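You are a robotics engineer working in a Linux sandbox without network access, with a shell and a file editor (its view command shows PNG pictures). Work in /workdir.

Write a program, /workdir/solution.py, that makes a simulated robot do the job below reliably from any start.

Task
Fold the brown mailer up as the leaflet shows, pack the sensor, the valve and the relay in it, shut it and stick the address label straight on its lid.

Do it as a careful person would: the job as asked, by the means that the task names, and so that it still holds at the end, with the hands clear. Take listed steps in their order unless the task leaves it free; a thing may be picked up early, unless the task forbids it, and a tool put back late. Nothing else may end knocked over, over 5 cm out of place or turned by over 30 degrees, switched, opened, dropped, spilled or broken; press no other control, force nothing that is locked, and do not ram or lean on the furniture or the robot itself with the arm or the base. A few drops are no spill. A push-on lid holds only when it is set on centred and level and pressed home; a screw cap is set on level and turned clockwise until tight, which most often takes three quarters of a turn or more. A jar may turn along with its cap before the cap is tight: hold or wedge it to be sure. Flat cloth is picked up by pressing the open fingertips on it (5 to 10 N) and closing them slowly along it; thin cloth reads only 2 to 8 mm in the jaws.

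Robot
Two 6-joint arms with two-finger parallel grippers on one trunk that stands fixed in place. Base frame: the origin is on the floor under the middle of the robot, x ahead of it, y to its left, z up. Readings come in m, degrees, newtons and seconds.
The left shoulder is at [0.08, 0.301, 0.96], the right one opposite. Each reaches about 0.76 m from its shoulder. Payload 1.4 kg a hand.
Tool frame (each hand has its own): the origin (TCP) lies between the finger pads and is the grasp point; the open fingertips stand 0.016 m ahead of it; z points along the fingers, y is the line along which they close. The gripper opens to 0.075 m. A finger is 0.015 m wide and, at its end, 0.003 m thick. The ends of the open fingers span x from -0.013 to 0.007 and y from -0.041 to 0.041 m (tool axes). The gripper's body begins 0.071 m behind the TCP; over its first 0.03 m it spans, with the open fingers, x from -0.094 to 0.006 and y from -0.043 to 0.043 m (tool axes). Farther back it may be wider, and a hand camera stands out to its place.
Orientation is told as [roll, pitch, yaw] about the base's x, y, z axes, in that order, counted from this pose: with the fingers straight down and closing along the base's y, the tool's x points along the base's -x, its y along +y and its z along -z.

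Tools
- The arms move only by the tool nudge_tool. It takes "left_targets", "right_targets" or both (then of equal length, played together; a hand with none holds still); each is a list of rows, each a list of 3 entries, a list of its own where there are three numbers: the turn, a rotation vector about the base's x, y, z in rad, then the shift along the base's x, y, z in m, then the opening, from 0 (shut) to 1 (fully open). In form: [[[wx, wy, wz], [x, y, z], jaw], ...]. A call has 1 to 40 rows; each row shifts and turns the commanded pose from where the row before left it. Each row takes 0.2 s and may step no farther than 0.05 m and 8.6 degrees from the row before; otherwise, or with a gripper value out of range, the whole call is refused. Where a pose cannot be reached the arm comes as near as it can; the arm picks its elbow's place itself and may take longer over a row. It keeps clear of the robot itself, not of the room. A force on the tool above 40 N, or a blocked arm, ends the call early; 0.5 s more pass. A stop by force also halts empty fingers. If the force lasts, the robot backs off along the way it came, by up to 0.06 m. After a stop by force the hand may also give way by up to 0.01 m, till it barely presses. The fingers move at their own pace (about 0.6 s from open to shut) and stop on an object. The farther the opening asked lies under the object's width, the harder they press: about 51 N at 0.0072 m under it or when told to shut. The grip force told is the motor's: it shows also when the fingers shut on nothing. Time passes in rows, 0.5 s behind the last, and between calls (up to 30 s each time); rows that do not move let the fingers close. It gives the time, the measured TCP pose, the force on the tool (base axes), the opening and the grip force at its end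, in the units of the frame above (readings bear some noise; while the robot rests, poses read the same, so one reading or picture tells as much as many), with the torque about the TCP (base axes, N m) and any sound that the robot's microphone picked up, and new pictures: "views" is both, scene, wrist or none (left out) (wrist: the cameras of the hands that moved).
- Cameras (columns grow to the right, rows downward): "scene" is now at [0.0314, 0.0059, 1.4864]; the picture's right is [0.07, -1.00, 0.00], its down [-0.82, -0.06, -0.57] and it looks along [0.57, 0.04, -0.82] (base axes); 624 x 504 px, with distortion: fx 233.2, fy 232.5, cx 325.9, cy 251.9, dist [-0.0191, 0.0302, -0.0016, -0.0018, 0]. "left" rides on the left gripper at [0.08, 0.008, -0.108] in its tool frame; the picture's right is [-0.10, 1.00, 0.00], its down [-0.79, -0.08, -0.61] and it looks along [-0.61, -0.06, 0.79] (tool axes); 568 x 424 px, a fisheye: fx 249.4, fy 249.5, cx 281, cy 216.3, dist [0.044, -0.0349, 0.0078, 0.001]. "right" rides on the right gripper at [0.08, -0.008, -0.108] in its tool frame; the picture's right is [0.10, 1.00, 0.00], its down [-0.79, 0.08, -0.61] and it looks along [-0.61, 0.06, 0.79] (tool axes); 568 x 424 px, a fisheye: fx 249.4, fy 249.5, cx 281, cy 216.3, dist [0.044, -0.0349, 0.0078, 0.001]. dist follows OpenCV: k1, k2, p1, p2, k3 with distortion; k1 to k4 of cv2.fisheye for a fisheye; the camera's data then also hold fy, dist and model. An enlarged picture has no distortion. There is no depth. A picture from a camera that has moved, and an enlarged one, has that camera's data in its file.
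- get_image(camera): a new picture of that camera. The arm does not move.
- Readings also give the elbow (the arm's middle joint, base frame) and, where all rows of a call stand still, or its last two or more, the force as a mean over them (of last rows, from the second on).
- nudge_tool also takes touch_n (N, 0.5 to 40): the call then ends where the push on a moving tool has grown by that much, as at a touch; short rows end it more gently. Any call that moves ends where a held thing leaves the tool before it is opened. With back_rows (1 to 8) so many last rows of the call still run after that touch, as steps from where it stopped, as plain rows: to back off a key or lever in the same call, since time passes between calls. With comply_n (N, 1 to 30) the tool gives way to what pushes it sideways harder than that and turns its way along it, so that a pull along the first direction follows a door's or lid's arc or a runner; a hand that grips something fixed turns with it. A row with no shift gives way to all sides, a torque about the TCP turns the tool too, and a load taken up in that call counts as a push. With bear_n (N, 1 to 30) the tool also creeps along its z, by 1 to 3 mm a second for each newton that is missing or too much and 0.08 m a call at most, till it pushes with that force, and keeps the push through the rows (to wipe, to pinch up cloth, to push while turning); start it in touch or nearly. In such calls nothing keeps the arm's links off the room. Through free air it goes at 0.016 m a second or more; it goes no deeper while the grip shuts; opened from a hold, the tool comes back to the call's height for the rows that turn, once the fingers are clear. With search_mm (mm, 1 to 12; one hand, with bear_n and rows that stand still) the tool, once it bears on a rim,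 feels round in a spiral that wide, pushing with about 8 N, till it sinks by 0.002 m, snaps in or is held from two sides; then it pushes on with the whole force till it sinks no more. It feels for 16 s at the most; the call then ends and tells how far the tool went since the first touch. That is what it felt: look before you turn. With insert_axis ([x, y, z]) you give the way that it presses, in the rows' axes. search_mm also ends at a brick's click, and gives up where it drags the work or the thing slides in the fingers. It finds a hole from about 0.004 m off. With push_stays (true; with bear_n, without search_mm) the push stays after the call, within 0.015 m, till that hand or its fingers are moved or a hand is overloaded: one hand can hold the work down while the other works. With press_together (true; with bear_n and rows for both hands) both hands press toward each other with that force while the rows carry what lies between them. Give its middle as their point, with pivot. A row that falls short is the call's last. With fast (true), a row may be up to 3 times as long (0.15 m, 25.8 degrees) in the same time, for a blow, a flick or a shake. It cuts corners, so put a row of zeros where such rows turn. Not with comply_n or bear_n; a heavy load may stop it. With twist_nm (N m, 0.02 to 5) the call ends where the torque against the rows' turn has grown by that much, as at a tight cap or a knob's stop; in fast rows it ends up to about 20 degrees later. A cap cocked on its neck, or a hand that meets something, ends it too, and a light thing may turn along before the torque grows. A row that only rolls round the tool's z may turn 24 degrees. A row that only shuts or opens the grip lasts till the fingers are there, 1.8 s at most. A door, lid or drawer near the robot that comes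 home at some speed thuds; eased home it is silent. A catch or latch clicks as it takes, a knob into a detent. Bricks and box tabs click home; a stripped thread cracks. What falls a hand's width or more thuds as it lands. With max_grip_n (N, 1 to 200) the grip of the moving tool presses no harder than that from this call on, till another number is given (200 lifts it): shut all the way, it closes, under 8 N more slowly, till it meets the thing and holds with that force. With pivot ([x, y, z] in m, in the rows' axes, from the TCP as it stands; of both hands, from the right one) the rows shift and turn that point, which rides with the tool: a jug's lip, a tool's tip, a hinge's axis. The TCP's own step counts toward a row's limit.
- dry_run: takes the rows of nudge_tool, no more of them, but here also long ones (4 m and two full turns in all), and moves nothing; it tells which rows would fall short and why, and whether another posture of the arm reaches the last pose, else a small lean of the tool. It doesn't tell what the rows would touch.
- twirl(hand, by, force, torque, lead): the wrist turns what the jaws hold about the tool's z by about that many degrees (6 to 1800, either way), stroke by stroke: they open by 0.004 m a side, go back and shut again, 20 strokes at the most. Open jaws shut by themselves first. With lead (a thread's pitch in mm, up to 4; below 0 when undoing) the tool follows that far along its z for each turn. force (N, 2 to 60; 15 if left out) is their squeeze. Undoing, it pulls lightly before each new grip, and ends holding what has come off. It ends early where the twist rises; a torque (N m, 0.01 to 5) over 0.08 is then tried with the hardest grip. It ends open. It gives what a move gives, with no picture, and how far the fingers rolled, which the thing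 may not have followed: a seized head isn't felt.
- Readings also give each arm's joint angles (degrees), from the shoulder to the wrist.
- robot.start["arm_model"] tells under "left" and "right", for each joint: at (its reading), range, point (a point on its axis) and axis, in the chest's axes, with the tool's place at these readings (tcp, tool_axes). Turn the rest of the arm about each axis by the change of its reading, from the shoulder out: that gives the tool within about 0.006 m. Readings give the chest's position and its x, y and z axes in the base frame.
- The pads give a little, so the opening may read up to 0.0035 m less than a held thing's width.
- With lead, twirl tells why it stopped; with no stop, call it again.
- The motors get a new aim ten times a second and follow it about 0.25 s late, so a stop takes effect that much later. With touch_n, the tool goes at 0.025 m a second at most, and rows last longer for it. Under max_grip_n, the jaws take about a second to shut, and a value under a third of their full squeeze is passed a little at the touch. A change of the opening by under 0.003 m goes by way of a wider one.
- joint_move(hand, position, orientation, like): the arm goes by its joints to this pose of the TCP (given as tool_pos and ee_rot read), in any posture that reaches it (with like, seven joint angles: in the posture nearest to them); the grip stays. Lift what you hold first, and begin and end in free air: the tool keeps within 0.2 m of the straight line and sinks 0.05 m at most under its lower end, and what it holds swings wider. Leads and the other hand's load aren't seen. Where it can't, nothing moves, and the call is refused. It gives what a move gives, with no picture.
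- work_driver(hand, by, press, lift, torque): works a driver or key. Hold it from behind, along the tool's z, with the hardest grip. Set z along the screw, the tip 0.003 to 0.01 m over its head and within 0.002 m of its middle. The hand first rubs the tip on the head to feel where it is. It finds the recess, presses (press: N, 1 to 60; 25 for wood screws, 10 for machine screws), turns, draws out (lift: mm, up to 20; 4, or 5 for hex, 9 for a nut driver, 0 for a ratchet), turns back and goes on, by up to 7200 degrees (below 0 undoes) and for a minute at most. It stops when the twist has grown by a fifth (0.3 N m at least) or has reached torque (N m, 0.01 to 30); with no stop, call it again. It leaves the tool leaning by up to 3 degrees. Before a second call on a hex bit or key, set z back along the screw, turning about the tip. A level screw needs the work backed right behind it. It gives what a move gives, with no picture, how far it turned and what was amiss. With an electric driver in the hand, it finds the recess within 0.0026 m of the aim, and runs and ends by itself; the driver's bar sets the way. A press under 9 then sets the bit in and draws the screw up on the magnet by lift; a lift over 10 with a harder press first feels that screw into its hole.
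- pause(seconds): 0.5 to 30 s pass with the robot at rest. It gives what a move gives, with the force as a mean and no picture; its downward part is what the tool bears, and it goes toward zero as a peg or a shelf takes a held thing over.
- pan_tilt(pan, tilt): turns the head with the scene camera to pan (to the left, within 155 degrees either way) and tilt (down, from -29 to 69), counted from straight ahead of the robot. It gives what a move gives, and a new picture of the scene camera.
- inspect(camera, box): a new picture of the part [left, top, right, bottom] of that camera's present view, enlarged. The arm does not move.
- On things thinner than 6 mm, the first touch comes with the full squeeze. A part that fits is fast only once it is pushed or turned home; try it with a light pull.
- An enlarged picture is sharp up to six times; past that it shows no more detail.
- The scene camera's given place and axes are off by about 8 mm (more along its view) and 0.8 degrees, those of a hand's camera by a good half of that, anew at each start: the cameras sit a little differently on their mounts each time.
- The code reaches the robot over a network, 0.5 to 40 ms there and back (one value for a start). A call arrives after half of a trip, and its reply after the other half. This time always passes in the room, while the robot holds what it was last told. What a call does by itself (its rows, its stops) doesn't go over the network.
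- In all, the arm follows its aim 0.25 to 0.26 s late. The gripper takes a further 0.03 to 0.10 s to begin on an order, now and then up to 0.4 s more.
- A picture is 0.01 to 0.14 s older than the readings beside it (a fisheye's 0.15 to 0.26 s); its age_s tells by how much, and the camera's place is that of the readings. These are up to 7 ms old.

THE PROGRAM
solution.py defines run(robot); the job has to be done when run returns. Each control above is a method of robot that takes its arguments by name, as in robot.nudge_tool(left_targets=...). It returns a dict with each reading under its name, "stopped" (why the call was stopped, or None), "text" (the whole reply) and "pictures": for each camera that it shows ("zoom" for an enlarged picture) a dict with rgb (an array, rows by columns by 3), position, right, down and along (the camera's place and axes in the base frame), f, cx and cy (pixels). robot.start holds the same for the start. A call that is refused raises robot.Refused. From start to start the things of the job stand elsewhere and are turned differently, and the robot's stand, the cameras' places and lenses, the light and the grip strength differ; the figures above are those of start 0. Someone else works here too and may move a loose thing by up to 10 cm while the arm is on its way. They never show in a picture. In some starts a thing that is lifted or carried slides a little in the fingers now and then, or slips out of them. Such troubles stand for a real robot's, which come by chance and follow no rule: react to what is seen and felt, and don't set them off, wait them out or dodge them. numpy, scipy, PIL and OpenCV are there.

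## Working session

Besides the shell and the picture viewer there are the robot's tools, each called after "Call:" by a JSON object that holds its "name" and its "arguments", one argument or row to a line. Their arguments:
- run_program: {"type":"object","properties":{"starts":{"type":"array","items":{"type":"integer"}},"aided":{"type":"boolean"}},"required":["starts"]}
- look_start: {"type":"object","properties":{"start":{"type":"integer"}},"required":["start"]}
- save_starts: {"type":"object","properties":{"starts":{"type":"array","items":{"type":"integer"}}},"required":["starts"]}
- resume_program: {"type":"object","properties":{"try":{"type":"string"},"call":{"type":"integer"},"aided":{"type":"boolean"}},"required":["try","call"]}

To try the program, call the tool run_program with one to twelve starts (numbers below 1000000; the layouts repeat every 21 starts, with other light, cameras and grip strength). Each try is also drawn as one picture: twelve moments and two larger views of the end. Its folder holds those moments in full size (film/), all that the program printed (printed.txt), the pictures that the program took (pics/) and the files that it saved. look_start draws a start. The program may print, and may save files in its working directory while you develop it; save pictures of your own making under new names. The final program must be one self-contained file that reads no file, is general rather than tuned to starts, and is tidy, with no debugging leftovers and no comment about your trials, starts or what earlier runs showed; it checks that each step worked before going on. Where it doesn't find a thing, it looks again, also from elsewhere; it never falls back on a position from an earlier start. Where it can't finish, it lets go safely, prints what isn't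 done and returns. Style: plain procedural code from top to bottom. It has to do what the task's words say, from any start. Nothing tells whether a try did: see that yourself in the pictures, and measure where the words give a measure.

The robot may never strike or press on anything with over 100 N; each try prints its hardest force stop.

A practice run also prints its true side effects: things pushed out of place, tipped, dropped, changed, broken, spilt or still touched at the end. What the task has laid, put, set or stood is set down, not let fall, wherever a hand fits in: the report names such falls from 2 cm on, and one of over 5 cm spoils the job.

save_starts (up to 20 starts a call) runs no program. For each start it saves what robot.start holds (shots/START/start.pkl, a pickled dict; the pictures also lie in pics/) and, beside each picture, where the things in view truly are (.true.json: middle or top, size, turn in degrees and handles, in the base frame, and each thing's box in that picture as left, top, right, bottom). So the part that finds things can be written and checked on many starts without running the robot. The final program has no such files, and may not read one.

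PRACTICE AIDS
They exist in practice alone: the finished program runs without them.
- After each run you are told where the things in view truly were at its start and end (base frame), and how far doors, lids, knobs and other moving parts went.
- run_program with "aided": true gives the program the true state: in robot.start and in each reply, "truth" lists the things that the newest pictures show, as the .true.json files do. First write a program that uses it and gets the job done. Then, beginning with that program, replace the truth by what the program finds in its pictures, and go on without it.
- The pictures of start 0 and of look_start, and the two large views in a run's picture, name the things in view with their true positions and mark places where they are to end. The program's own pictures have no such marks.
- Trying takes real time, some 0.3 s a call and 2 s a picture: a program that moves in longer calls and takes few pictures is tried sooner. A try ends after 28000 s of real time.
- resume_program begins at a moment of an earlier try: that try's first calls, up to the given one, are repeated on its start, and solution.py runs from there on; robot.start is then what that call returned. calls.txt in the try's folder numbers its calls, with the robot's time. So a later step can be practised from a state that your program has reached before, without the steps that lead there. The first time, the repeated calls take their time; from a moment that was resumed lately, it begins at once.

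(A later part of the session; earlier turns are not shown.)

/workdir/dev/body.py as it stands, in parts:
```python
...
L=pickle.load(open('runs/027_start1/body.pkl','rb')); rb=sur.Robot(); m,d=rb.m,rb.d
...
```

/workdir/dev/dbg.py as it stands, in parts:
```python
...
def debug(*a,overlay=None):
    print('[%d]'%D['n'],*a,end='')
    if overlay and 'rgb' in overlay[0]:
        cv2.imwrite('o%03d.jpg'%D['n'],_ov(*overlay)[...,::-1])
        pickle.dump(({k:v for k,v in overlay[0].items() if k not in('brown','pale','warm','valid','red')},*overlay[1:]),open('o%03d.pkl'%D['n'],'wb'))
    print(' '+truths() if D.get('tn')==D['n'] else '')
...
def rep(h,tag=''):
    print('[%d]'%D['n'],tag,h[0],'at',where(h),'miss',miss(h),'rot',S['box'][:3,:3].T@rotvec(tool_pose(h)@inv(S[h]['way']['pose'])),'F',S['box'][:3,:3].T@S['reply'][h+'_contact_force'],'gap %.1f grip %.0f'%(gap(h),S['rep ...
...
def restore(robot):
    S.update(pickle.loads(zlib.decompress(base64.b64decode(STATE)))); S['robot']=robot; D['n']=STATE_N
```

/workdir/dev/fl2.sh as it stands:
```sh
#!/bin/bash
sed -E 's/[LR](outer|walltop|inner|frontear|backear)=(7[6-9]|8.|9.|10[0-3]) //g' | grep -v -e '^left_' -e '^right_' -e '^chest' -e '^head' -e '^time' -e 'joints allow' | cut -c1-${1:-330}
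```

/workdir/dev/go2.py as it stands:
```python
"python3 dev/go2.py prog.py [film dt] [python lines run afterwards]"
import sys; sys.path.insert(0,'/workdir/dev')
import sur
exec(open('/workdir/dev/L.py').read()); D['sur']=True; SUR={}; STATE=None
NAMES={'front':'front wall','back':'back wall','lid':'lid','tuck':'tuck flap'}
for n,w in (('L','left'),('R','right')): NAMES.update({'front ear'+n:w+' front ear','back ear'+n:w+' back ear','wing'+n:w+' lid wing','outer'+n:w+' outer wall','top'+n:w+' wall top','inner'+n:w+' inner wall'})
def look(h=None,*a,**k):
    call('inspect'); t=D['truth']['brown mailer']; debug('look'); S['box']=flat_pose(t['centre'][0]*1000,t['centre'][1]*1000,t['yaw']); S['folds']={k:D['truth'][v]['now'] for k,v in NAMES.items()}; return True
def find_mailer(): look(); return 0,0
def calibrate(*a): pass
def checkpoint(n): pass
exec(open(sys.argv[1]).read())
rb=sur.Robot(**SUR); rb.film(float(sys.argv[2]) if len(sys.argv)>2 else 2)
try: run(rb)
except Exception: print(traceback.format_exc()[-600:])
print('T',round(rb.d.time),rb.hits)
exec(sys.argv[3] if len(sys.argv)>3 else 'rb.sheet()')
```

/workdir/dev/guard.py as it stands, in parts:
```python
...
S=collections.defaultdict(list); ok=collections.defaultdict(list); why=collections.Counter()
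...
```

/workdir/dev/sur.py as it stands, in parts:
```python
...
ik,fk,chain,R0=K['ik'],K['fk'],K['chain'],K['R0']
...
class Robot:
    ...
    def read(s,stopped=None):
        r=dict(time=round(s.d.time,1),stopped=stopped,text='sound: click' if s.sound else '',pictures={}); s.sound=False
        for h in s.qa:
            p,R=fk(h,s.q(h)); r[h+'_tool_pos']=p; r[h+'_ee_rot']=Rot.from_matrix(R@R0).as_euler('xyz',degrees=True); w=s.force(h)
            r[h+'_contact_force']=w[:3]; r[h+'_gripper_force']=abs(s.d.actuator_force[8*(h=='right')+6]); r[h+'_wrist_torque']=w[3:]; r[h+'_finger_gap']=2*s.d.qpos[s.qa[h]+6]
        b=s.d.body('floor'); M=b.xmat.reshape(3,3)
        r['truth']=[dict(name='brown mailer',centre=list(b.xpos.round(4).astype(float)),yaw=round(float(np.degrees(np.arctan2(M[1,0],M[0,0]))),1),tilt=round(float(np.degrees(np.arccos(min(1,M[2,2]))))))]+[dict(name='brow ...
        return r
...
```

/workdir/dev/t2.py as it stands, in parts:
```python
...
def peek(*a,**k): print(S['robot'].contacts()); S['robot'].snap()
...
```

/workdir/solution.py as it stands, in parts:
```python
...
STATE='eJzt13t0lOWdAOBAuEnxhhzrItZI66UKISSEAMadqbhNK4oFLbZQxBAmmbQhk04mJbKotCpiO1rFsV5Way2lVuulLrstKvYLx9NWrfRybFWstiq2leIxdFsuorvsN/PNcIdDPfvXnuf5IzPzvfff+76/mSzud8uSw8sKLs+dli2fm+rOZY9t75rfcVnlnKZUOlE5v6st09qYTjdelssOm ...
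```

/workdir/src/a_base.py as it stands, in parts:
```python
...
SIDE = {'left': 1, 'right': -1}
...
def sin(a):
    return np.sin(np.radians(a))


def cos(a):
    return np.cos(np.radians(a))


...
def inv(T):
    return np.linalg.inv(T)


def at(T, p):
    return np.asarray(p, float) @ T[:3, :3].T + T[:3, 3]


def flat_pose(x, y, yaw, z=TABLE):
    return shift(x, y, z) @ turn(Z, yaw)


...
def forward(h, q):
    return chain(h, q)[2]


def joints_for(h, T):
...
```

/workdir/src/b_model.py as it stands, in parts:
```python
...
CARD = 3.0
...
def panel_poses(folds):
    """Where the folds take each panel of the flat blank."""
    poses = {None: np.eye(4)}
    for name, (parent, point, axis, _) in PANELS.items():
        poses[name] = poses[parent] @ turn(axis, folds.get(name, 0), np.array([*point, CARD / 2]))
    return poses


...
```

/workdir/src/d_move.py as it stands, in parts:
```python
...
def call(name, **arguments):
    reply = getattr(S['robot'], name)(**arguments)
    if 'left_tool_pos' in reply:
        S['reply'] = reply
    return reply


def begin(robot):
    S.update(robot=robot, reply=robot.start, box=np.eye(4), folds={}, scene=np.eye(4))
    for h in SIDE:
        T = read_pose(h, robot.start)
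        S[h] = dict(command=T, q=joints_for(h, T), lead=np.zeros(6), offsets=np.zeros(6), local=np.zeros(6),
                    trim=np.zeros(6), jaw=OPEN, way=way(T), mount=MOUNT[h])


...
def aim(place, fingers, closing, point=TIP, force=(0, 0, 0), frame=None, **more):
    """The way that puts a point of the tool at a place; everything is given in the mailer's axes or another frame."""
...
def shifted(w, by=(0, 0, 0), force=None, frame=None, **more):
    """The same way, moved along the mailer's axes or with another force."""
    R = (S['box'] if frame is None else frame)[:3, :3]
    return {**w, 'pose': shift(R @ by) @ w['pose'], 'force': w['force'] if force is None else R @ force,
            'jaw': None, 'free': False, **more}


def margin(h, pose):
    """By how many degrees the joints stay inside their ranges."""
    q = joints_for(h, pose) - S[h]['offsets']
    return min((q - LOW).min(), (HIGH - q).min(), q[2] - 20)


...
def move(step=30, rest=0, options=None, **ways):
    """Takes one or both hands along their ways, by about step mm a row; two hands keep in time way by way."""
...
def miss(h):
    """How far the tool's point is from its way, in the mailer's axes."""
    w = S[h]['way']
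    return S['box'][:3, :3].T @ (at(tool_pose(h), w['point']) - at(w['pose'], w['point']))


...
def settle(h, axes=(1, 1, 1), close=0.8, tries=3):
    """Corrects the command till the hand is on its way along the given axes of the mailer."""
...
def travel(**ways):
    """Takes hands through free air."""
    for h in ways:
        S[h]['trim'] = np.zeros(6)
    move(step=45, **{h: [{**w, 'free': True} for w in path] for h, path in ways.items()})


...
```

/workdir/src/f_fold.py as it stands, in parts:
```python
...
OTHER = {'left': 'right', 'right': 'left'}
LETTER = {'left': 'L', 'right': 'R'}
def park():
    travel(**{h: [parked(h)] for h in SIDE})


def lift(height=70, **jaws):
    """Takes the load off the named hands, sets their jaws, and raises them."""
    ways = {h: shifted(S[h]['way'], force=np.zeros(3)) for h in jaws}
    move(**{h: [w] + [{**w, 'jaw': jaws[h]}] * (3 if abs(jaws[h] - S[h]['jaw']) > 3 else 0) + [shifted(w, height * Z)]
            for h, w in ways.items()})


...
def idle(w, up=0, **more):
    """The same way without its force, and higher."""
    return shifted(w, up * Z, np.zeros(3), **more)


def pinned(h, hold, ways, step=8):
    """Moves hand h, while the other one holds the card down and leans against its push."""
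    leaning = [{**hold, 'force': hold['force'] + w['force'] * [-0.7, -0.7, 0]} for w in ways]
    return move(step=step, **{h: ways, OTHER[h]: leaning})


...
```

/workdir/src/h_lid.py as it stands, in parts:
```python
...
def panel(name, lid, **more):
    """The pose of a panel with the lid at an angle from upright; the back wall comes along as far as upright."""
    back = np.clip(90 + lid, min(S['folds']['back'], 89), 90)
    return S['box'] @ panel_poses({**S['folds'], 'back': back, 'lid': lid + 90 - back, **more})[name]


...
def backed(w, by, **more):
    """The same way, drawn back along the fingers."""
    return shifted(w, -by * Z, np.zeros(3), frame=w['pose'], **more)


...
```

View /workdir/scratch/m.png

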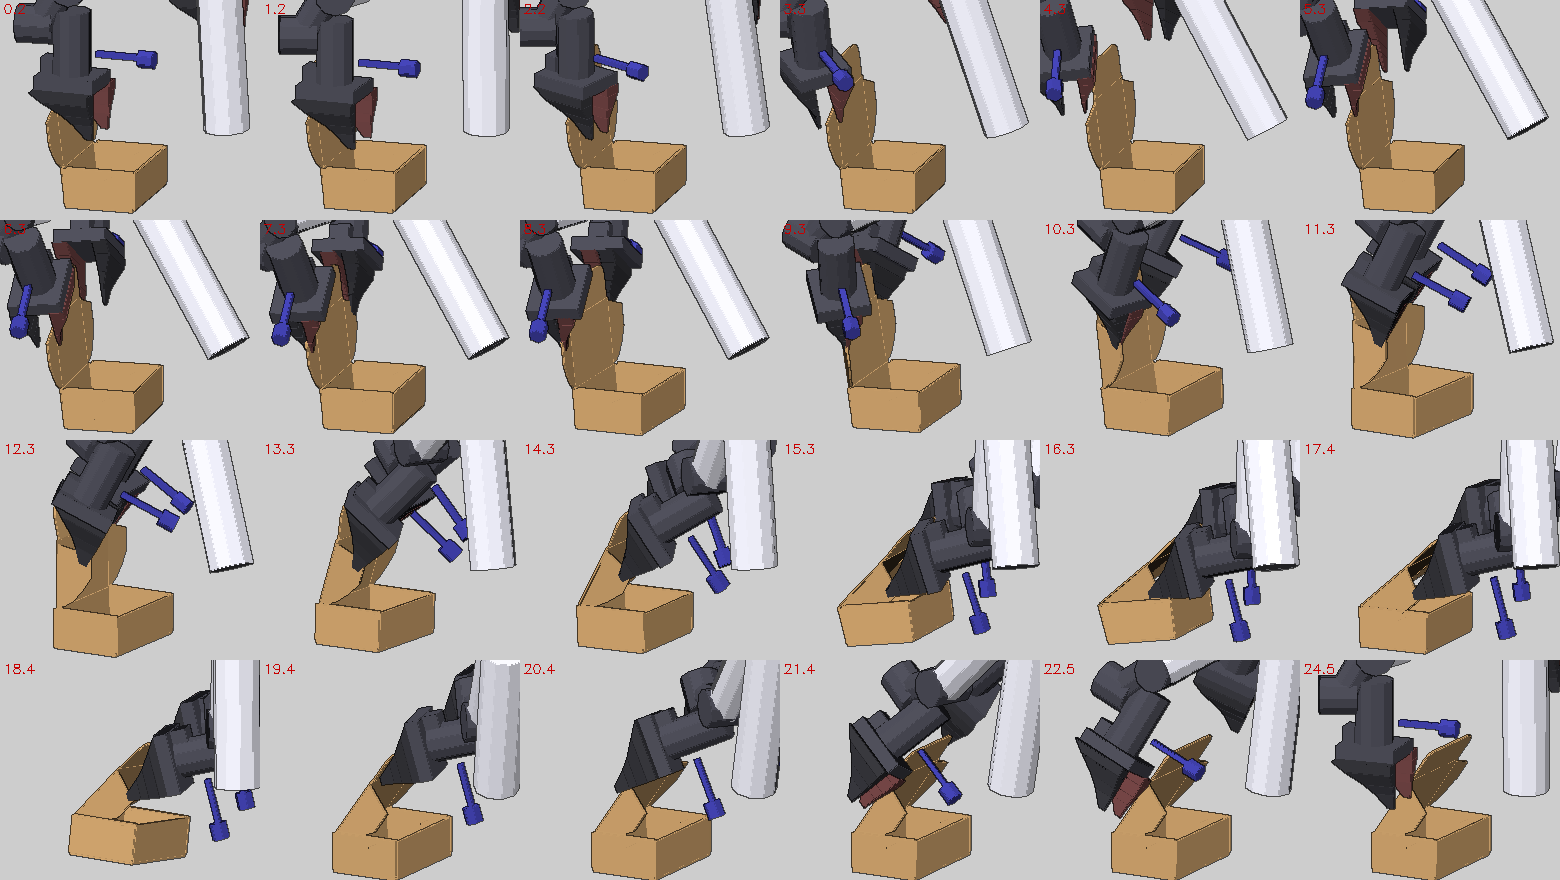

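```bash
cd /workdir; cat dev/L.py; cat dev/guard.py dev/body.py; cat > scratch/k1.py <<'EOF'
exec(open('/workdir/dev/L.py').read())
S.update(folds={'back':84}); 
for h in SIDE: S[h]={'offsets':np.zeros(6)}
def ow(h,lid,wing,sl):
    s,name=SIDE[h],'wing'+LETTER[h]
    return aim([-121*s,198,1.5],[s*sin(sl),-cos(sl),0],-s*Z,frame=panel(name,lid,**{name:wing}))
for x in (390,430,470):
  S['box']=flat_pose(x,0,-90)
  for sl in (33,45):
    print(x,sl)
    for lid,wing,b in ((-6,0,40),(-6,0,0),(-6,50,0),(-6,95,0),(20,95,0),(35,92,0)):
        w=backed(ow('left',lid,wing,sl),b); q=joints_for('left',w['pose']); P,ax,_=chain('left',q)
        print('  ',lid,wing,b,q,'j4',P[3],'j5',P[4])
EOF
python3 scratch/k1.py
```

```text
import glob,pickle,time,sys,json
for f in sorted(glob.glob('/workdir/src/[a-y]_*.py'))+['/workdir/dev/dbg.py']: exec(compile(open(f).read(),f,'exec'))
np.set_printoptions(precision=2,suppress=True,linewidth=200)
import sys,re,pickle,collections; sys.path.insert(0,'/workdir/dev')
from sur import *
L=pickle.load(open('runs/020_start1/guard.pkl','rb')); rb=Robot(); m,d=rb.m,rb.d
gl=[g for g in range(m.ngeom) if m.geom_contype[g]==2]; gr=[g for g in range(m.ngeom) if m.geom_contype[g]==4]
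def dist(P,Rs,jaw,i):
    for h in P: d.qpos[rb.qa[h]:rb.qa[h]+8]=np.r_[np.radians(ik(h,P[h][i],Rs[h])-rb.off),[jaw[h]*0.0375]*2]
    return sorted((round(1000*mujoco.mj_geomDistance(m,d,a,b,0.15,None)),m.geom(a).name.split('#')[0][5:],m.geom(b).name.split('#')[0][6:]) for a in gl for b in gr)
S=collections.defaultdict(list); ok=collections.defaultdict(list); why=collections.Counter()
for P,Rs,jaw,t in L:
    f=re.findall(r'row (\d+): ([^;]*);',t)
    for x in f: why[x[1]]+=1
    if f and 'other arm' in f[0][1]:
        i=min(int(x[0]) for x in f)-1
        if i>0: D=dist(P,Rs,jaw,i); S[tuple(sorted(D[0][1:]))].append(D[0][0])
    elif not f: D=dist(P,Rs,jaw,38); ok[tuple(sorted(D[0][1:]))].append(D[0][0])
print(why)
for k in S: print('stop',k,sorted(S[k]))
for k in ok: print('ok',k,sorted(ok[k])[:10])
import sys,re; sys.path.insert(0,'/workdir/dev')
import sur,mujoco; exec(open('/workdir/dev/L.py').read())
L=pickle.load(open('runs/027_start1/body.pkl','rb')); rb=sur.Robot(); m,d=rb.m,rb.d
gl=[g for g in range(m.ngeom) if m.geom_contype[g]==2]
def pts(T):
    d.qpos[rb.qa['left']:rb.qa['left']+8]=np.r_[np.radians(joints_for('left',T)-rb.off),0,0]; mujoco.mj_kinematics(m,d)
    return {m.geom(g).name.split('#')[0][5:]+str(g):1000*(rb.hull[m.geom_dataid[g]].points@d.geom_xmat[g].reshape(3,3).T+d.geom_xpos[g]) for g in gl if 'upper' not in m.geom(g).name}
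hit=[];free=[]
for P,t in L:
    f=re.findall(r'row (\d+): ([^;]*);',t); i=min([int(x[0]) for x in f]+[40])-1
    if f and 'body' in [x[1] for x in f if int(x[0])==i+1][0] and i>0: hit.append(pts(P[i])); free.append(pts(P[i-1]))
    elif i>0: free.append(pts(P[i-1]))
print(len(hit),len(free))
F=np.vstack([p for f in free for k,p in f.items() if not k.startswith(('tip','finger'))])
for z in range(740,1100,40): print(z,[int(F[(abs(F[:,2]-z-20)<20)&(abs(F[:,1]-y-20)<20),0].min(initial=999)) for y in range(-160,320,40)])
F=np.vstack([p for f in free for k,p in f.items() if k.startswith(('tip','finger'))])
print('fingers'); 
for z in range(740,940,40): print(z,[int(F[(abs(F[:,2]-z-20)<20)&(abs(F[:,1]-y-20)<20),0].min(initial=999)) for y in range(-160,320,40)])
for f in hit[:14]:
    k=min(f,key=lambda k:np.hypot(*f[k][:,:2].T).min()); print(k,f[k][np.hypot(*f[k][:,:2].T).argmin()].round(0),end='; ')
390 33
   -6 0 40 [ 12.56  37.55  67.66  72.53  56.59 -74.98] j4 [ 482.68  205.81 1162.93] j5 [ 485.52  205.17 1088.99]
   -6 0 0 [ 15.45  38.16  74.29  63.39  56.75 -71.53] j4 [ 476.85  184.81 1129.43] j5 [ 482.02  183.39 1055.62]
   -6 50 0 [ 23.84  18.81 103.47  31.06  79.17 -12.46] j4 [ 374.93  160.84 1129.81] j5 [ 405.31  147.42 1063.69]
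   -6 95 0 [ 35.05  23.21  96.07  39.68 107.36  36.65] j4 [ 360.51   89.18 1135.17] j5 [ 382.26   73.92 1066.11]
   20 95 0 [ 47.25   9.17 132.8   -1.99 128.12  38.46] j4 [ 236.65  108.87 1064.59] j5 [ 268.95   73.92 1007.92]
   35 92 0 [ 53.62  14.83 148.93 -38.72 139.25  29.21] j4 [186.75 127.97 996.76] j5 [222.69  79.19 954.27]
390 45
   -6 0 40 [  7.13  35.92  75.31  67.6   44.7  -79.9 ] j4 [ 481.71  247.27 1140.99] j5 [ 483.21  247.08 1067.01]
   -6 0 0 [ 10.94  36.37  81.14  57.48  44.9  -74.5 ] j4 [ 473.92  220.02 1112.6 ] j5 [ 480.26  218.79 1038.88]
   -6 50 0 [ 22.3   10.9  119.09  11.6   75.87 -11.18] j4 [ 334.04  187.62 1107.76] j5 [ 376.57  170.18 1049.78]
   -6 95 0 [ 38.76  16.65 109.45  23.82 116.13  36.41] j4 [ 316.5    94.06 1117.08] j5 [ 345.42   70.84 1053.05]
   20 95 0 [ 51.61  11.24 142.01 -23.71 138.3   33.54] j4 [ 206.13  115.56 1027.15] j5 [241.56  70.84 980.04]
   35 92 0 [ 57.15  28.67 154.22 -74.17 147.19  17.06] j4 [165.35 136.83 943.93] j5 [203.36  77.95 920.18]
430 33
   -6 0 40 [ 11.51  50.32  45.61  82.51  56.55 -76.24] j4 [ 523.54  205.58 1162.96] j5 [ 525.52  205.17 1088.99]
   -6 0 0 [ 14.17  49.25  55.15  72.29  56.67 -73.06] j4 [ 517.87  184.43 1129.5 ] j5 [ 522.02  183.39 1055.62]
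   -6 50 0 [ 21.6   26.6   92.33  34.8   78.17 -14.5 ] j4 [ 414.86  159.48 1130.04] j5 [ 445.31  147.42 1063.69]
   -6 95 0 [ 31.97  30.22  85.75  42.12 106.23  33.65] j4 [ 398.84   88.54 1134.76] j5 [ 422.26   73.92 1066.11]
   20 95 0 [ 42.24  14.43 126.8   -4.03 124.8   33.79] j4 [ 271.73  107.72 1062.22] j5 [ 308.95   73.92 1007.92]
   35 92 0 [ 47.45  19.24 143.6  -41.38 134.08  24.29] j4 [220.   125.69 992.88] j5 [262.69  79.19 954.27]
430 45
   -6 0 40 [  6.52  47.06  56.43  75.95  44.69 -80.76] j4 [ 522.5   247.16 1141.01] j5 [ 523.21  247.08 1067.01]
   -6 0 0 [ 10.01  46.51  63.85  65.57  44.83 -75.81] j4 [ 515.08  219.71 1112.69] j5 [ 520.26  218.79 1038.88]
   -6 50 0 [ 20.01  18.42 109.27  14.37  74.45 -13.05] j4 [ 373.83  185.74 1108.14] j5 [ 416.57  170.18 1049.78]
   -6 95 0 [ 35.15  22.87 101.1   24.49 114.28  32.99] j4 [ 353.77   93.13 1116.12] j5 [ 385.42   70.84 1053.05]
   20 95 0 [ 45.97  16.09 136.61 -26.74 133.84  28.56] j4 [ 239.93  113.9  1023.49] j5 [281.56  70.84 980.04]
   35 92 0 [ 50.45  31.29 148.78 -74.1  140.79  13.66] j4 [198.06 132.81 940.54] j5 [243.36  77.95 920.18]
470 33
   -6 0 40 [ 10.62  67.63  13.76  97.63  56.53 -77.3 ] j4 [ 548.85  208.3  1156.51] j5 [ 550.09  208.07 1082.52]
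   -6 0 0 [ 13.08  70.99  13.76  92.65  56.61 -74.36] j4 [ 554.9   185.04 1128.19] j5 [ 558.17  184.28 1054.26]
   -6 50 0 [ 19.74  35.02  79.24  39.84  77.35 -16.21] j4 [ 454.88  158.34 1130.25] j5 [ 485.31  147.42 1063.69]
   -6 95 0 [ 29.34  38.12  73.22  46.07 105.24  31.12] j4 [ 437.48   87.85 1134.43] j5 [ 462.26   73.92 1066.11]
   20 95 0 [ 38.04  19.99 119.6   -4.39 121.89  30.16] j4 [ 307.89  106.05 1060.43] j5 [ 348.95   73.92 1007.92]
   35 92 0 [ 42.3   23.68 137.07 -41.62 129.63  20.8 ] j4 [254.87 122.69 990.28] j5 [302.69  79.19 954.27]
470 45
   -6 0 40 [  6.    69.57  13.76  96.63  44.69 -81.49] j4 [ 561.    247.31 1140.2 ] j5 [ 561.05  247.3  1066.2 ]
   -6 0 0 [  9.22  61.36  36.44  78.92  44.78 -76.92] j4 [ 556.07  219.47 1112.76] j5 [ 560.26  218.79 1038.88]
   -6 50 0 [ 18.13  26.08  98.25  18.16  73.3  -14.6 ] j4 [ 413.76  184.2  1108.48] j5 [ 456.57  170.18 1049.78]
   -6 95 0 [ 32.09  29.58  91.3   26.45 112.65  30.16] j4 [ 391.58   92.06 1115.35] j5 [ 425.42   70.84 1053.05]
   20 95 0 [ 41.22  21.1  129.97 -27.54 129.94  24.93] j4 [ 275.16  111.49 1020.91] j5 [321.56  70.84 980.04]
   35 92 0 [ 44.83  33.93 142.32 -71.92 135.36  11.47] j4 [232.51 128.5  938.5 ] j5 [283.36  77.95 920.18]
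```

```bash
cd /workdir; cat > src/h_lid.py <<'EOF'
# ---------------------------------------------------------------- shutting the lid

def lid_angle():
    return S['folds']['back'] + S['folds'].get('lid', 0) - 90


def panel(name, lid, **more):
    """The pose of a panel with the lid at an angle from upright; the back wall comes along as far as upright."""
    back = np.clip(90 + lid, min(S['folds']['back'], 89), 90)
    return S['box'] @ panel_poses({**S['folds'], 'back': back, 'lid': lid + 90 - back, **more})[name]


def backed(w, by, **more):
    """The same way, drawn back along the fingers."""
    return shifted(w, -by * Z, np.zeros(3), frame=w['pose'], **more)


def steer(h, hold, ways, step=8):
    """Like pinned, but after each way the command is corrected by what the hand has missed it by."""
    for w in ways:
        pinned(h, hold, [w], step)
        debug('steer', miss(h), S['box'][:3, :3].T @ S[h]['trim'][:3])
        S[h]['trim'][:3] = np.clip(S[h]['trim'][:3] - 0.7 * S['box'][:3, :3] @ miss(h), -30, 30)


def on_wing(h, angle, down=0):
    """The way that pinches a wing of the upright lid."""
    s, name = SIDE[h], 'wing' + LETTER[h]
    w = aim([-116 * s, 194, CARD / 2], [s * sin(62), -cos(62), 0], -s * Z, frame=panel(name, lid_angle(), **{name: angle}), jaw=0)
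    return {**w, 'force': -down * Z}


def turn_wings():
    """Pinches both wings and turns them in, one after the other."""
    travel(**{h: [shifted(backed(on_wing(h, 0), 60), [-40 * SIDE[h], 0, 20], jaw=40), backed(on_wing(h, 0), 45)] for h in SIDE})
    move(step=12, **{h: [backed(on_wing(h, 0), 0)] for h in SIDE})
    for h in SIDE:
        settle(h, close=2, tries=2)
    move(rest=2, **{h: [on_wing(h, 0)] for h in SIDE})
    rep('left', 'pinch'); rep('right', 'pinch')
    there = (60, 80, 100, 115, 115, 100, 80, 55)
    angles = [(a, a) for a in (0, 20, 40)] + [(a, 40) for a in there] + [(55, a) for a in there]
    move(step=14, **{h: [on_wing(h, pair[i], 1) for pair in angles] for i, h in enumerate(SIDE)})
    move(step=15, **{h: [on_wing(h, 55)] + [backed(on_wing(h, 55), 0, jaw=30)] * 2 + [backed(on_wing(h, 55), 50)] for h in SIDE})
    S['folds'].update(wingL=55, wingR=55)
    park()


def round_wing(h, angle, effort=1):
    """The way of one finger on a wing's outer face, while the other one comes behind the lid."""
    s = SIDE[h]
    along, normal = -s * X * cos(angle) + Z * sin(angle), s * X * sin(angle) + Z * cos(angle)
    place = [-82.7 * s, 186, CARD / 2] + 40 * along - 2 * normal
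    jaw = place[2] + np.interp(angle, [90, 135], [12, 2])
    force = np.interp(angle, [50, 100, 140, 170], [0, 5, 5, 0]) * s * X + np.interp(angle, [50, 70, 100], [0, 1, 0]) * Z
    return aim(place, [s * sin(70), -cos(70), 0], -s * Z, [-6, -s * jaw / 2, 16], effort * force, panel('lid', lid_angle()), jaw=jaw)


def flatten_wing(h):
    """Squeezes a wing flat onto the lid, so that it then stays square to it."""
    s, g = SIDE[h], OTHER[h]
    hold = aim([30 * s, -61, 42], [-0.45 * s, 0, -1], -s * Y, force=-14 * Z, jaw=0)
    rest = S['folds']['wing' + LETTER[h]]
    first = round_wing(h, rest - 12, 0)
    travel(**{h: [shifted(first, [-60 * s, 0, 20], jaw=first['jaw']), shifted(first, -10 * s * X)], g: [idle(hold, 90, jaw=30), idle(hold, 40)]})
    move(step=10, **{h: [first], g: [idle(hold)] + [idle(hold, jaw=0)] * 3 + [hold]})
    steer(h, hold, [round_wing(h, a) for a in np.linspace(rest + 10, 135, 5)], 9)
    peek('swept', c=(0, 40, 110), half=200)
    pinned(h, hold, [round_wing(h, 150), shifted(round_wing(h, 178), -8 * s * X, jaw=0)] + [shifted(round_wing(h, 178), -8 * s * X, jaw=0)] * 3, 9)
    rep(h, 'flat'); peek('flat', c=(0, 40, 110), half=200)
    S[h]['trim'] = np.zeros(6)
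    pinned(h, hold, [shifted(round_wing(h, a, 0), -8 * s * X, jaw=round_wing(h, a)['jaw']) for a in (165, 145, 125, 105)] + [
        shifted(round_wing(h, 90, 0), [-15 * s, -5, 0], jaw=70), shifted(round_wing(h, 90, 0), [-70 * s, -5, 20])], 14)
    lift(90, **{g: 30})
    S['folds']['wing' + LETTER[h]] = 95
    park()


def on_rim(h):
    """The way of shut fingers that hold the box down by the top of a side wall."""
    s = SIDE[h]
    return aim([-90.5 * s, -32, 69.5], [s * sin(42), 0.25, -cos(42)], -X, [0, -2.5 * s, 16], -14 * Z, jaw=0)


def hold_rim():
    hold = on_rim('right')
    travel(right=[shifted(backed(hold, 70), -30 * Y, jaw=0), idle(hold, 10)])
    settle('right', close=1)
    move(step=8, right=[idle(hold), hold])
    return hold


def turn_tuck(hold):
    """Pinches the tuck flap and turns it forward."""
    lid = lid_angle()

    def pinch(tuck):
        return aim([-38, 274, CARD / 2], [sin(45), -cos(45), 0], -Z, frame=panel('tuck', lid, tuck=tuck), jaw=0)

    travel(left=[shifted(backed(pinch(0), 55), -50 * X, jaw=40), backed(pinch(0), 50)])
    move(step=10, left=[backed(pinch(0), 0)])
    settle('left', close=2, tries=2)
    move(rest=2, left=[pinch(0)])
    top = max(a for a in range(60, 96, 2) if margin('left', pinch(a)['pose']) > 1)
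    move(step=10, left=[pinch(a) for a in np.linspace(0, top, 7)])
    rep('left', 'turned %d' % top); peek('turned', c=(0, 40, 110), half=200)
    rest = 0.56 * top - 7
    free = backed(pinch(rest), 0, jaw=30)
    move(step=15, left=[pinch(a) for a in np.linspace(top, rest, 4)] + [free, free, backed(free, 55), shifted(backed(free, 55), -60 * X)])
    S['folds']['tuck'] = rest


def on_tuck(lid, tuck, effort=1, clear=0):
    """The way of the left hand's shut fingers on the tuck flap, with the force that bends both it and the lid."""
    T = inv(S['box']) @ panel('tuck', lid, tuck=tuck)
    lean = np.interp(lid + tuck, [40, 90, 170], [0, 8, 24])
    push = np.interp(tuck, [S['folds']['tuck'], 90], [0, 6])
    drag = (np.clip(lid / 12, 0, 1) * 270 - push * (44 + 115 * cos(tuck))) / (115 * sin(tuck))
    return aim(at(T, [-25, 239 + 44, -0.5 - clear]), [0.6, sin(lean), -cos(lean)], Y, [0, -1, 16],
               effort * T[:3, :3] @ [0, min(drag, 0.6 * push), push], jaw=0)


def push_tuck_in(hold):
    """Bends the tuck flap and the lid with one fingertip, till the flap's edge is down behind the front wall."""
    lid, tuck = lid_angle(), S['folds']['tuck']
    first = on_tuck(lid, tuck, 0, 6)
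    travel(left=[shifted(first, [-50, 0, 30], jaw=0), first])
    settle('left', close=1.5)
    path = [(lid + 3, tuck + 6), (lid + 8, tuck + 18), (15, 72), (20, 85), (27, 96), (35, 104), (44, 110), (53, 113), (61, 113), (68, 111)]
    for p in path:
        steer('left', hold, [on_tuck(*p)])
        peek(str(p), c=(0, 20, 90), half=170)
    pinned('left', hold, [on_tuck(68, 100, 0), shifted(on_tuck(68, 100, 0), [0, -20, 20]), shifted(on_tuck(68, 100, 0), [-30, -20, 70])], 10)
    S['folds'].update(back=90, lid=66, tuck=100)


def press_lid(hold):
    def on_lid(lid, force):
        T = inv(S['box']) @ panel('lid', lid)
        return aim(at(T, [-10, 215, 0]), [0.3, 0.1, -1], Y, force=force * T[:3, 2], jaw=0)

    lid = lid_angle()
    travel(left=[idle(on_lid(lid, 0), 40, jaw=0), on_lid(lid, 0)])
    said = pinned('left', hold, [on_lid(a, 4) for a in np.linspace(lid + 5, 90, 4)] + [on_lid(90, 15)], 6)
    rep('left', 'pressed'); peek('pressed', c=(0, 20, 60), half=150)
    lift(70, left=0, right=0)
    S['folds'].update(lid=90, tuck=90)
EOF
cat > dev/e26.py <<'EOF'
A={'front wall':90,'back wall':84}
for n in('left','right'): A.update({n+' '+k:90 for k in('back ear','front ear','outer wall','wall top','inner wall')})
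SUR=dict(pose=(0.387,0.0,-87),angles=A,mu_f=0.8,mu_c=0.45)
def run(robot):
    if STATE: restore(robot)
    else: begin(robot); look(); park()
    look(moved=4,unsure={'back':3,'lid':3})
    turn_wings(); look(moved=10,unsure={'lid':4,'wingL':6,'wingR':6}); checkpoint('turned')
    for h in SIDE:
        flatten_wing(h); look(moved=10,unsure={'lid':4,'wingL':6,'wingR':6})
    checkpoint('flat')
    hold=hold_rim(); turn_tuck(hold); look(moved=5,unsure={'lid':5,'tuck':6}); checkpoint('tuck')
    push_tuck_in(hold); look(moved=5,unsure={'lid':5}); press_lid(hold); park(); peek('end'); call('pause',seconds=20); peek('later')
EOF
python3 dev/go2.py dev/e26.py 1 "rb.sheet(views=((-70,15),),n=36,cols=6,W=260,H=200,sc=560,c=(0.38,0,0.89))" | dev/fl2.sh 700
```

```text
[1] look | front=90 back=83 box[387.   0. 742.] y-87 t0
[3] look | front=90 back=83 box[-0.  1.  2.] y0 t0
[6] pinch l at [-117.91   75.37  135.1 ] miss [-1.91  0.5  -0.47] rot [-0.21  0.88  0.55] F [ 0.41  3.07 -1.54] gap 1.3 grip 51
[6] pinch r at [116.88  76.04 138.02] miss [0.88 1.17 2.46] rot [-0.   -0.04 -0.47] F [ 0.21  3.56 -1.98] gap 1.1 grip 51
[11] look | front=90 back=84 Llidwing=55 Rlidwing=57 box[-5. 16.  2.] y4 t0
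[14] steer [ 0.86 -4.14 -0.38] [0. 0. 0.] | front=89 back=84 Llidwing=73 Rlidwing=57 box[-3.  2.  1.] y0 t0
[15] steer [ 1.26 -0.92  0.29] [-0.6   2.9   0.27] | front=89 back=84 Llidwing=88 Rlidwing=57 box[-3.  2.  2.] y0 t0
[16] steer [0.53 1.68 0.1 ] [-1.48  3.54  0.06] | front=89 back=83 Llidwing=104 Rlidwing=57 box[-3.  3.  1.] y0 t0
[17] steer [-1.51  2.67  0.14] [-1.85  2.37 -0.01] | front=89 back=84 Llidwing=117 Rlidwing=57 box[-3.  3.  2.] y-0 t0
[18] steer [-2.01  3.58  0.1 ] [-0.79  0.5  -0.1 ] | front=89 back=84 Llidwing=130 Rlidwing=57 box[-1.  5.  1.] y-2 t0
[19] swept | front=89 back=84 Llidwing=130 Rlidwing=57 box[-1.  5.  1.] y-2 t0
[20] flat l at [-57.46  71.71 128.68] miss [-6.66  1.92  0.59] rot [ 1.19 -0.25  0.15] F [-6.36 -4.66  4.67] gap 2.2 grip 51
[21] flat | front=89 back=85 Llidwing=180 Rlidwing=57 box[-2.  4.  1.] y-1 t0
[25] look | front=90 back=84 Llidwing=94 Rlidwing=57 box[-6. 10.  1.] y3 t0
[28] steer [-1.73 -3.72  0.37] [0. 0. 0.] | front=90 back=84 Llidwing=94 Rlidwing=74 box[ 3. -0.  1.] y-1 t0
[29] steer [-2.05 -0.99  0.4 ] [ 1.21  2.6  -0.26] | front=90 back=84 Llidwing=94 Rlidwing=90 box[ 3. -0.  1.] y-1 t0
[30] steer [-1.08  1.57  0.47] [ 2.64  3.3  -0.54] | front=89 back=83 Llidwing=94 Rlidwing=105 box[3. 0. 1.] y-0 t0
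[31] steer [1.8  2.45 0.56] [ 3.4   2.2  -0.86] | front=89 back=84 Llidwing=94 Rlidwing=115 box[2. 2. 1.] y1 t0
[32] steer [3.69 2.08 0.27] [ 2.14  0.48 -1.25] | front=89 back=85 Llidwing=94 Rlidwing=128 box[0. 4. 1.] y2 t0
[33] swept | front=89 back=85 Llidwing=94 Rlidwing=128 box[0. 4. 1.] y2 t0
[34] flat r at [ 62.25  71.91 127.72] miss [11.46  2.13 -0.37] rot [ 0.7  -0.46 -0.86] F [ 4.79 -5.19  4.22] gap 2.1 grip 51
[35] flat | front=89 back=83 lid=1 Llidwing=94 Rlidwing=180 box[2. 1. 1.] y0 t0
[39] look | front=90 back=84 Llidwing=94 Rlidwing=94 box[-1.  6.  2.] y3 t0
[45] turned 90 l at [-33.32  40.23 185.33] miss [ 4.68 -4.05  1.05] rot [-0.06 -0.27 -1.43] F [0.75 0.51 3.02] gap 1.6 grip 51
[46] turned | front=90 back=84 lid=5 tuckflap=84 Llidwing=94 Rlidwing=94 box[0. 7. 1.] y-1 t0
[48] look | front=90 back=84 tuckflap=40 Llidwing=94 Rlidwing=94 box[-2. 22.  2.] y8 t0
[50] steer [-2.96  0.39 -4.65] [0. 0. 0.] | front=90 back=89 tuckflap=41 Llidwing=94 Rlidwing=94 box[-1.  2.  2.] y1 t0
[51] (-3.0999999999999943, 46.2) | front=90 back=89 tuckflap=41 Llidwing=94 Rlidwing=94 box[-1.  2.  2.] y1 t0
[52] steer [-2.6   3.97 -1.53] [ 2.07 -0.27  3.26] | front=90 back=91 lid=5 tuckflap=48 Llidwing=94 Rlidwing=94 box[-1.  2.  2.] y1 t0
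[53] (1.9000000000000057, 58.2) | front=90 back=91 lid=5 tuckflap=48 Llidwing=94 Rlidwing=94 box[-1.  2.  2.] y1 t0
[54] steer [-1.84 -2.74 -0.2 ] [ 3.89 -3.05  4.33] | front=90 back=91 lid=22 tuckflap=58 Llidwing=94 Rlidwing=94 box[-1.  2.  1.] y1 t0
[55] (15, 72) | front=90 back=91 lid=22 tuckflap=58 Llidwing=94 Rlidwing=94 box[-1.  2.  1.] y1 t0
[56] steer [ 0.91 -2.42  0.49] [ 5.18 -1.13  4.47] | front=90 back=91 lid=30 tuckflap=66 Llidwing=94 Rlidwing=94 box[1. 7. 1.] y1 t0
[57] (20, 85) | front=90 back=91 lid=30 tuckflap=66 Llidwing=94 Rlidwing=94 box[1. 7. 1.] y1 t0
[58] steer [-3.54  4.5  -3.26] [4.54 0.56 4.13] | front=90 back=91 lid=45 tuckflap=58 Llidwing=94 Rlidwing=94 box[-4. 30.  1.] y2 t0
[59] (27, 96) | front=90 back=91 lid=45 tuckflap=58 Llidwing=94 Rlidwing=94 box[-4. 30.  1.] y2 t0
[60] steer [-6.27  5.33 -1.76] [ 7.02 -2.59  6.41] | front=90 back=91 lid=54 tuckflap=55 Llidwing=94 Rlidwing=94 box[-7. 35.  1.] y1 t0
[61] (35, 104) | front=90 back=91 lid=54 tuckflap=55 Llidwing=94 Rlidwing=94 box[-7. 35.  1.] y1 t0
[62] steer [-4.3   7.62  0.94] [11.41 -6.32  7.64] | front=90 back=91 lid=61 tuckflap=53 Llidwing=94 Rlidwing=94 box[-5. 39.  2.] y1 t0
[63] (44, 110) | front=90 back=91 lid=61 tuckflap=53 Llidwing=94 Rlidwing=94 box[-5. 39.  2.] y1 t0
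[64] steer [-0.72  8.84  4.6 ] [ 14.42 -11.66   6.98] | front=90 back=91 lid=67 tuckflap=51 Llidwing=94 Rlidwing=94 box[-3. 42.  2.] y2 t0
[65] (53, 113) | front=90 back=91 lid=67 tuckflap=51 Llidwing=94 Rlidwing=94 box[-3. 42.  2.] y2 t0
[66] steer [0.97 8.7  6.46] [ 14.92 -17.85   3.76] | front=90 back=91 lid=73 tuckflap=50 Llidwing=94 Rlidwing=94 box[-2. 42.  2.] y2 t0
[67] (61, 113) | front=90 back=91 lid=73 tuckflap=50 Llidwing=94 Rlidwing=94 box[-2. 42.  2.] y2 t0
[68] steer [4.73 5.75 6.81] [ 14.24 -23.94  -0.76] | front=90 back=91 lid=77 tuckflap=50 Llidwing=94 Rlidwing=94 box[-2. 42.  2.] y2 t1
[69] (68, 111) | front=90 back=91 lid=77 tuckflap=50 Llidwing=94 Rlidwing=94 box[-2. 42.  2.] y2 t1
[71] look | front=90 back=87 lid=37 tuckflap=40 Llidwing=94 Rlidwing=94 box[12. 95. 60.] y-3 t90
[73] pressed l at [ 15.91  41.22 115.51] miss [25.91 73.22 47.51] rot [16.52 -7.23  2.57] F [-0.29  5.7  20.6 ] gap -2.4 grip 34
[74] pressed | front=90 back=91 lid=38 tuckflap=40 Llidwing=94 Rlidwing=94 box[31. 25. 51.] y-5 t58
[77] end | front=90 back=87 lid=37 tuckflap=40 Llidwing=94 Rlidwing=94 box[ 21. -16.  60.] y-10 t90
[79] later | front=90 back=87 lid=37 tuckflap=40 Llidwing=94 Rlidwing=94 box[ 21. -16.  60.] y-10 t90
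T 138 {'LIMIT right q4': (1.5, 77), 'left finger / left lid wing': (15.8, 13), 'right finger / right lid wing': (36.7, 8), 'front wall / right finger': (10.9, 40), 'left finger / lid': (15.7, 40), 'front wall / left finger': (11.8, 68), 'lid / right finger': (13.6, 68), 'left finger / tuck flap': (21.7, 91), 'LIMIT left q4': (0.1, 95), 'LIMIT left q3': (1.5, 123), 'BLOCK left': (1.5, 129)}
```

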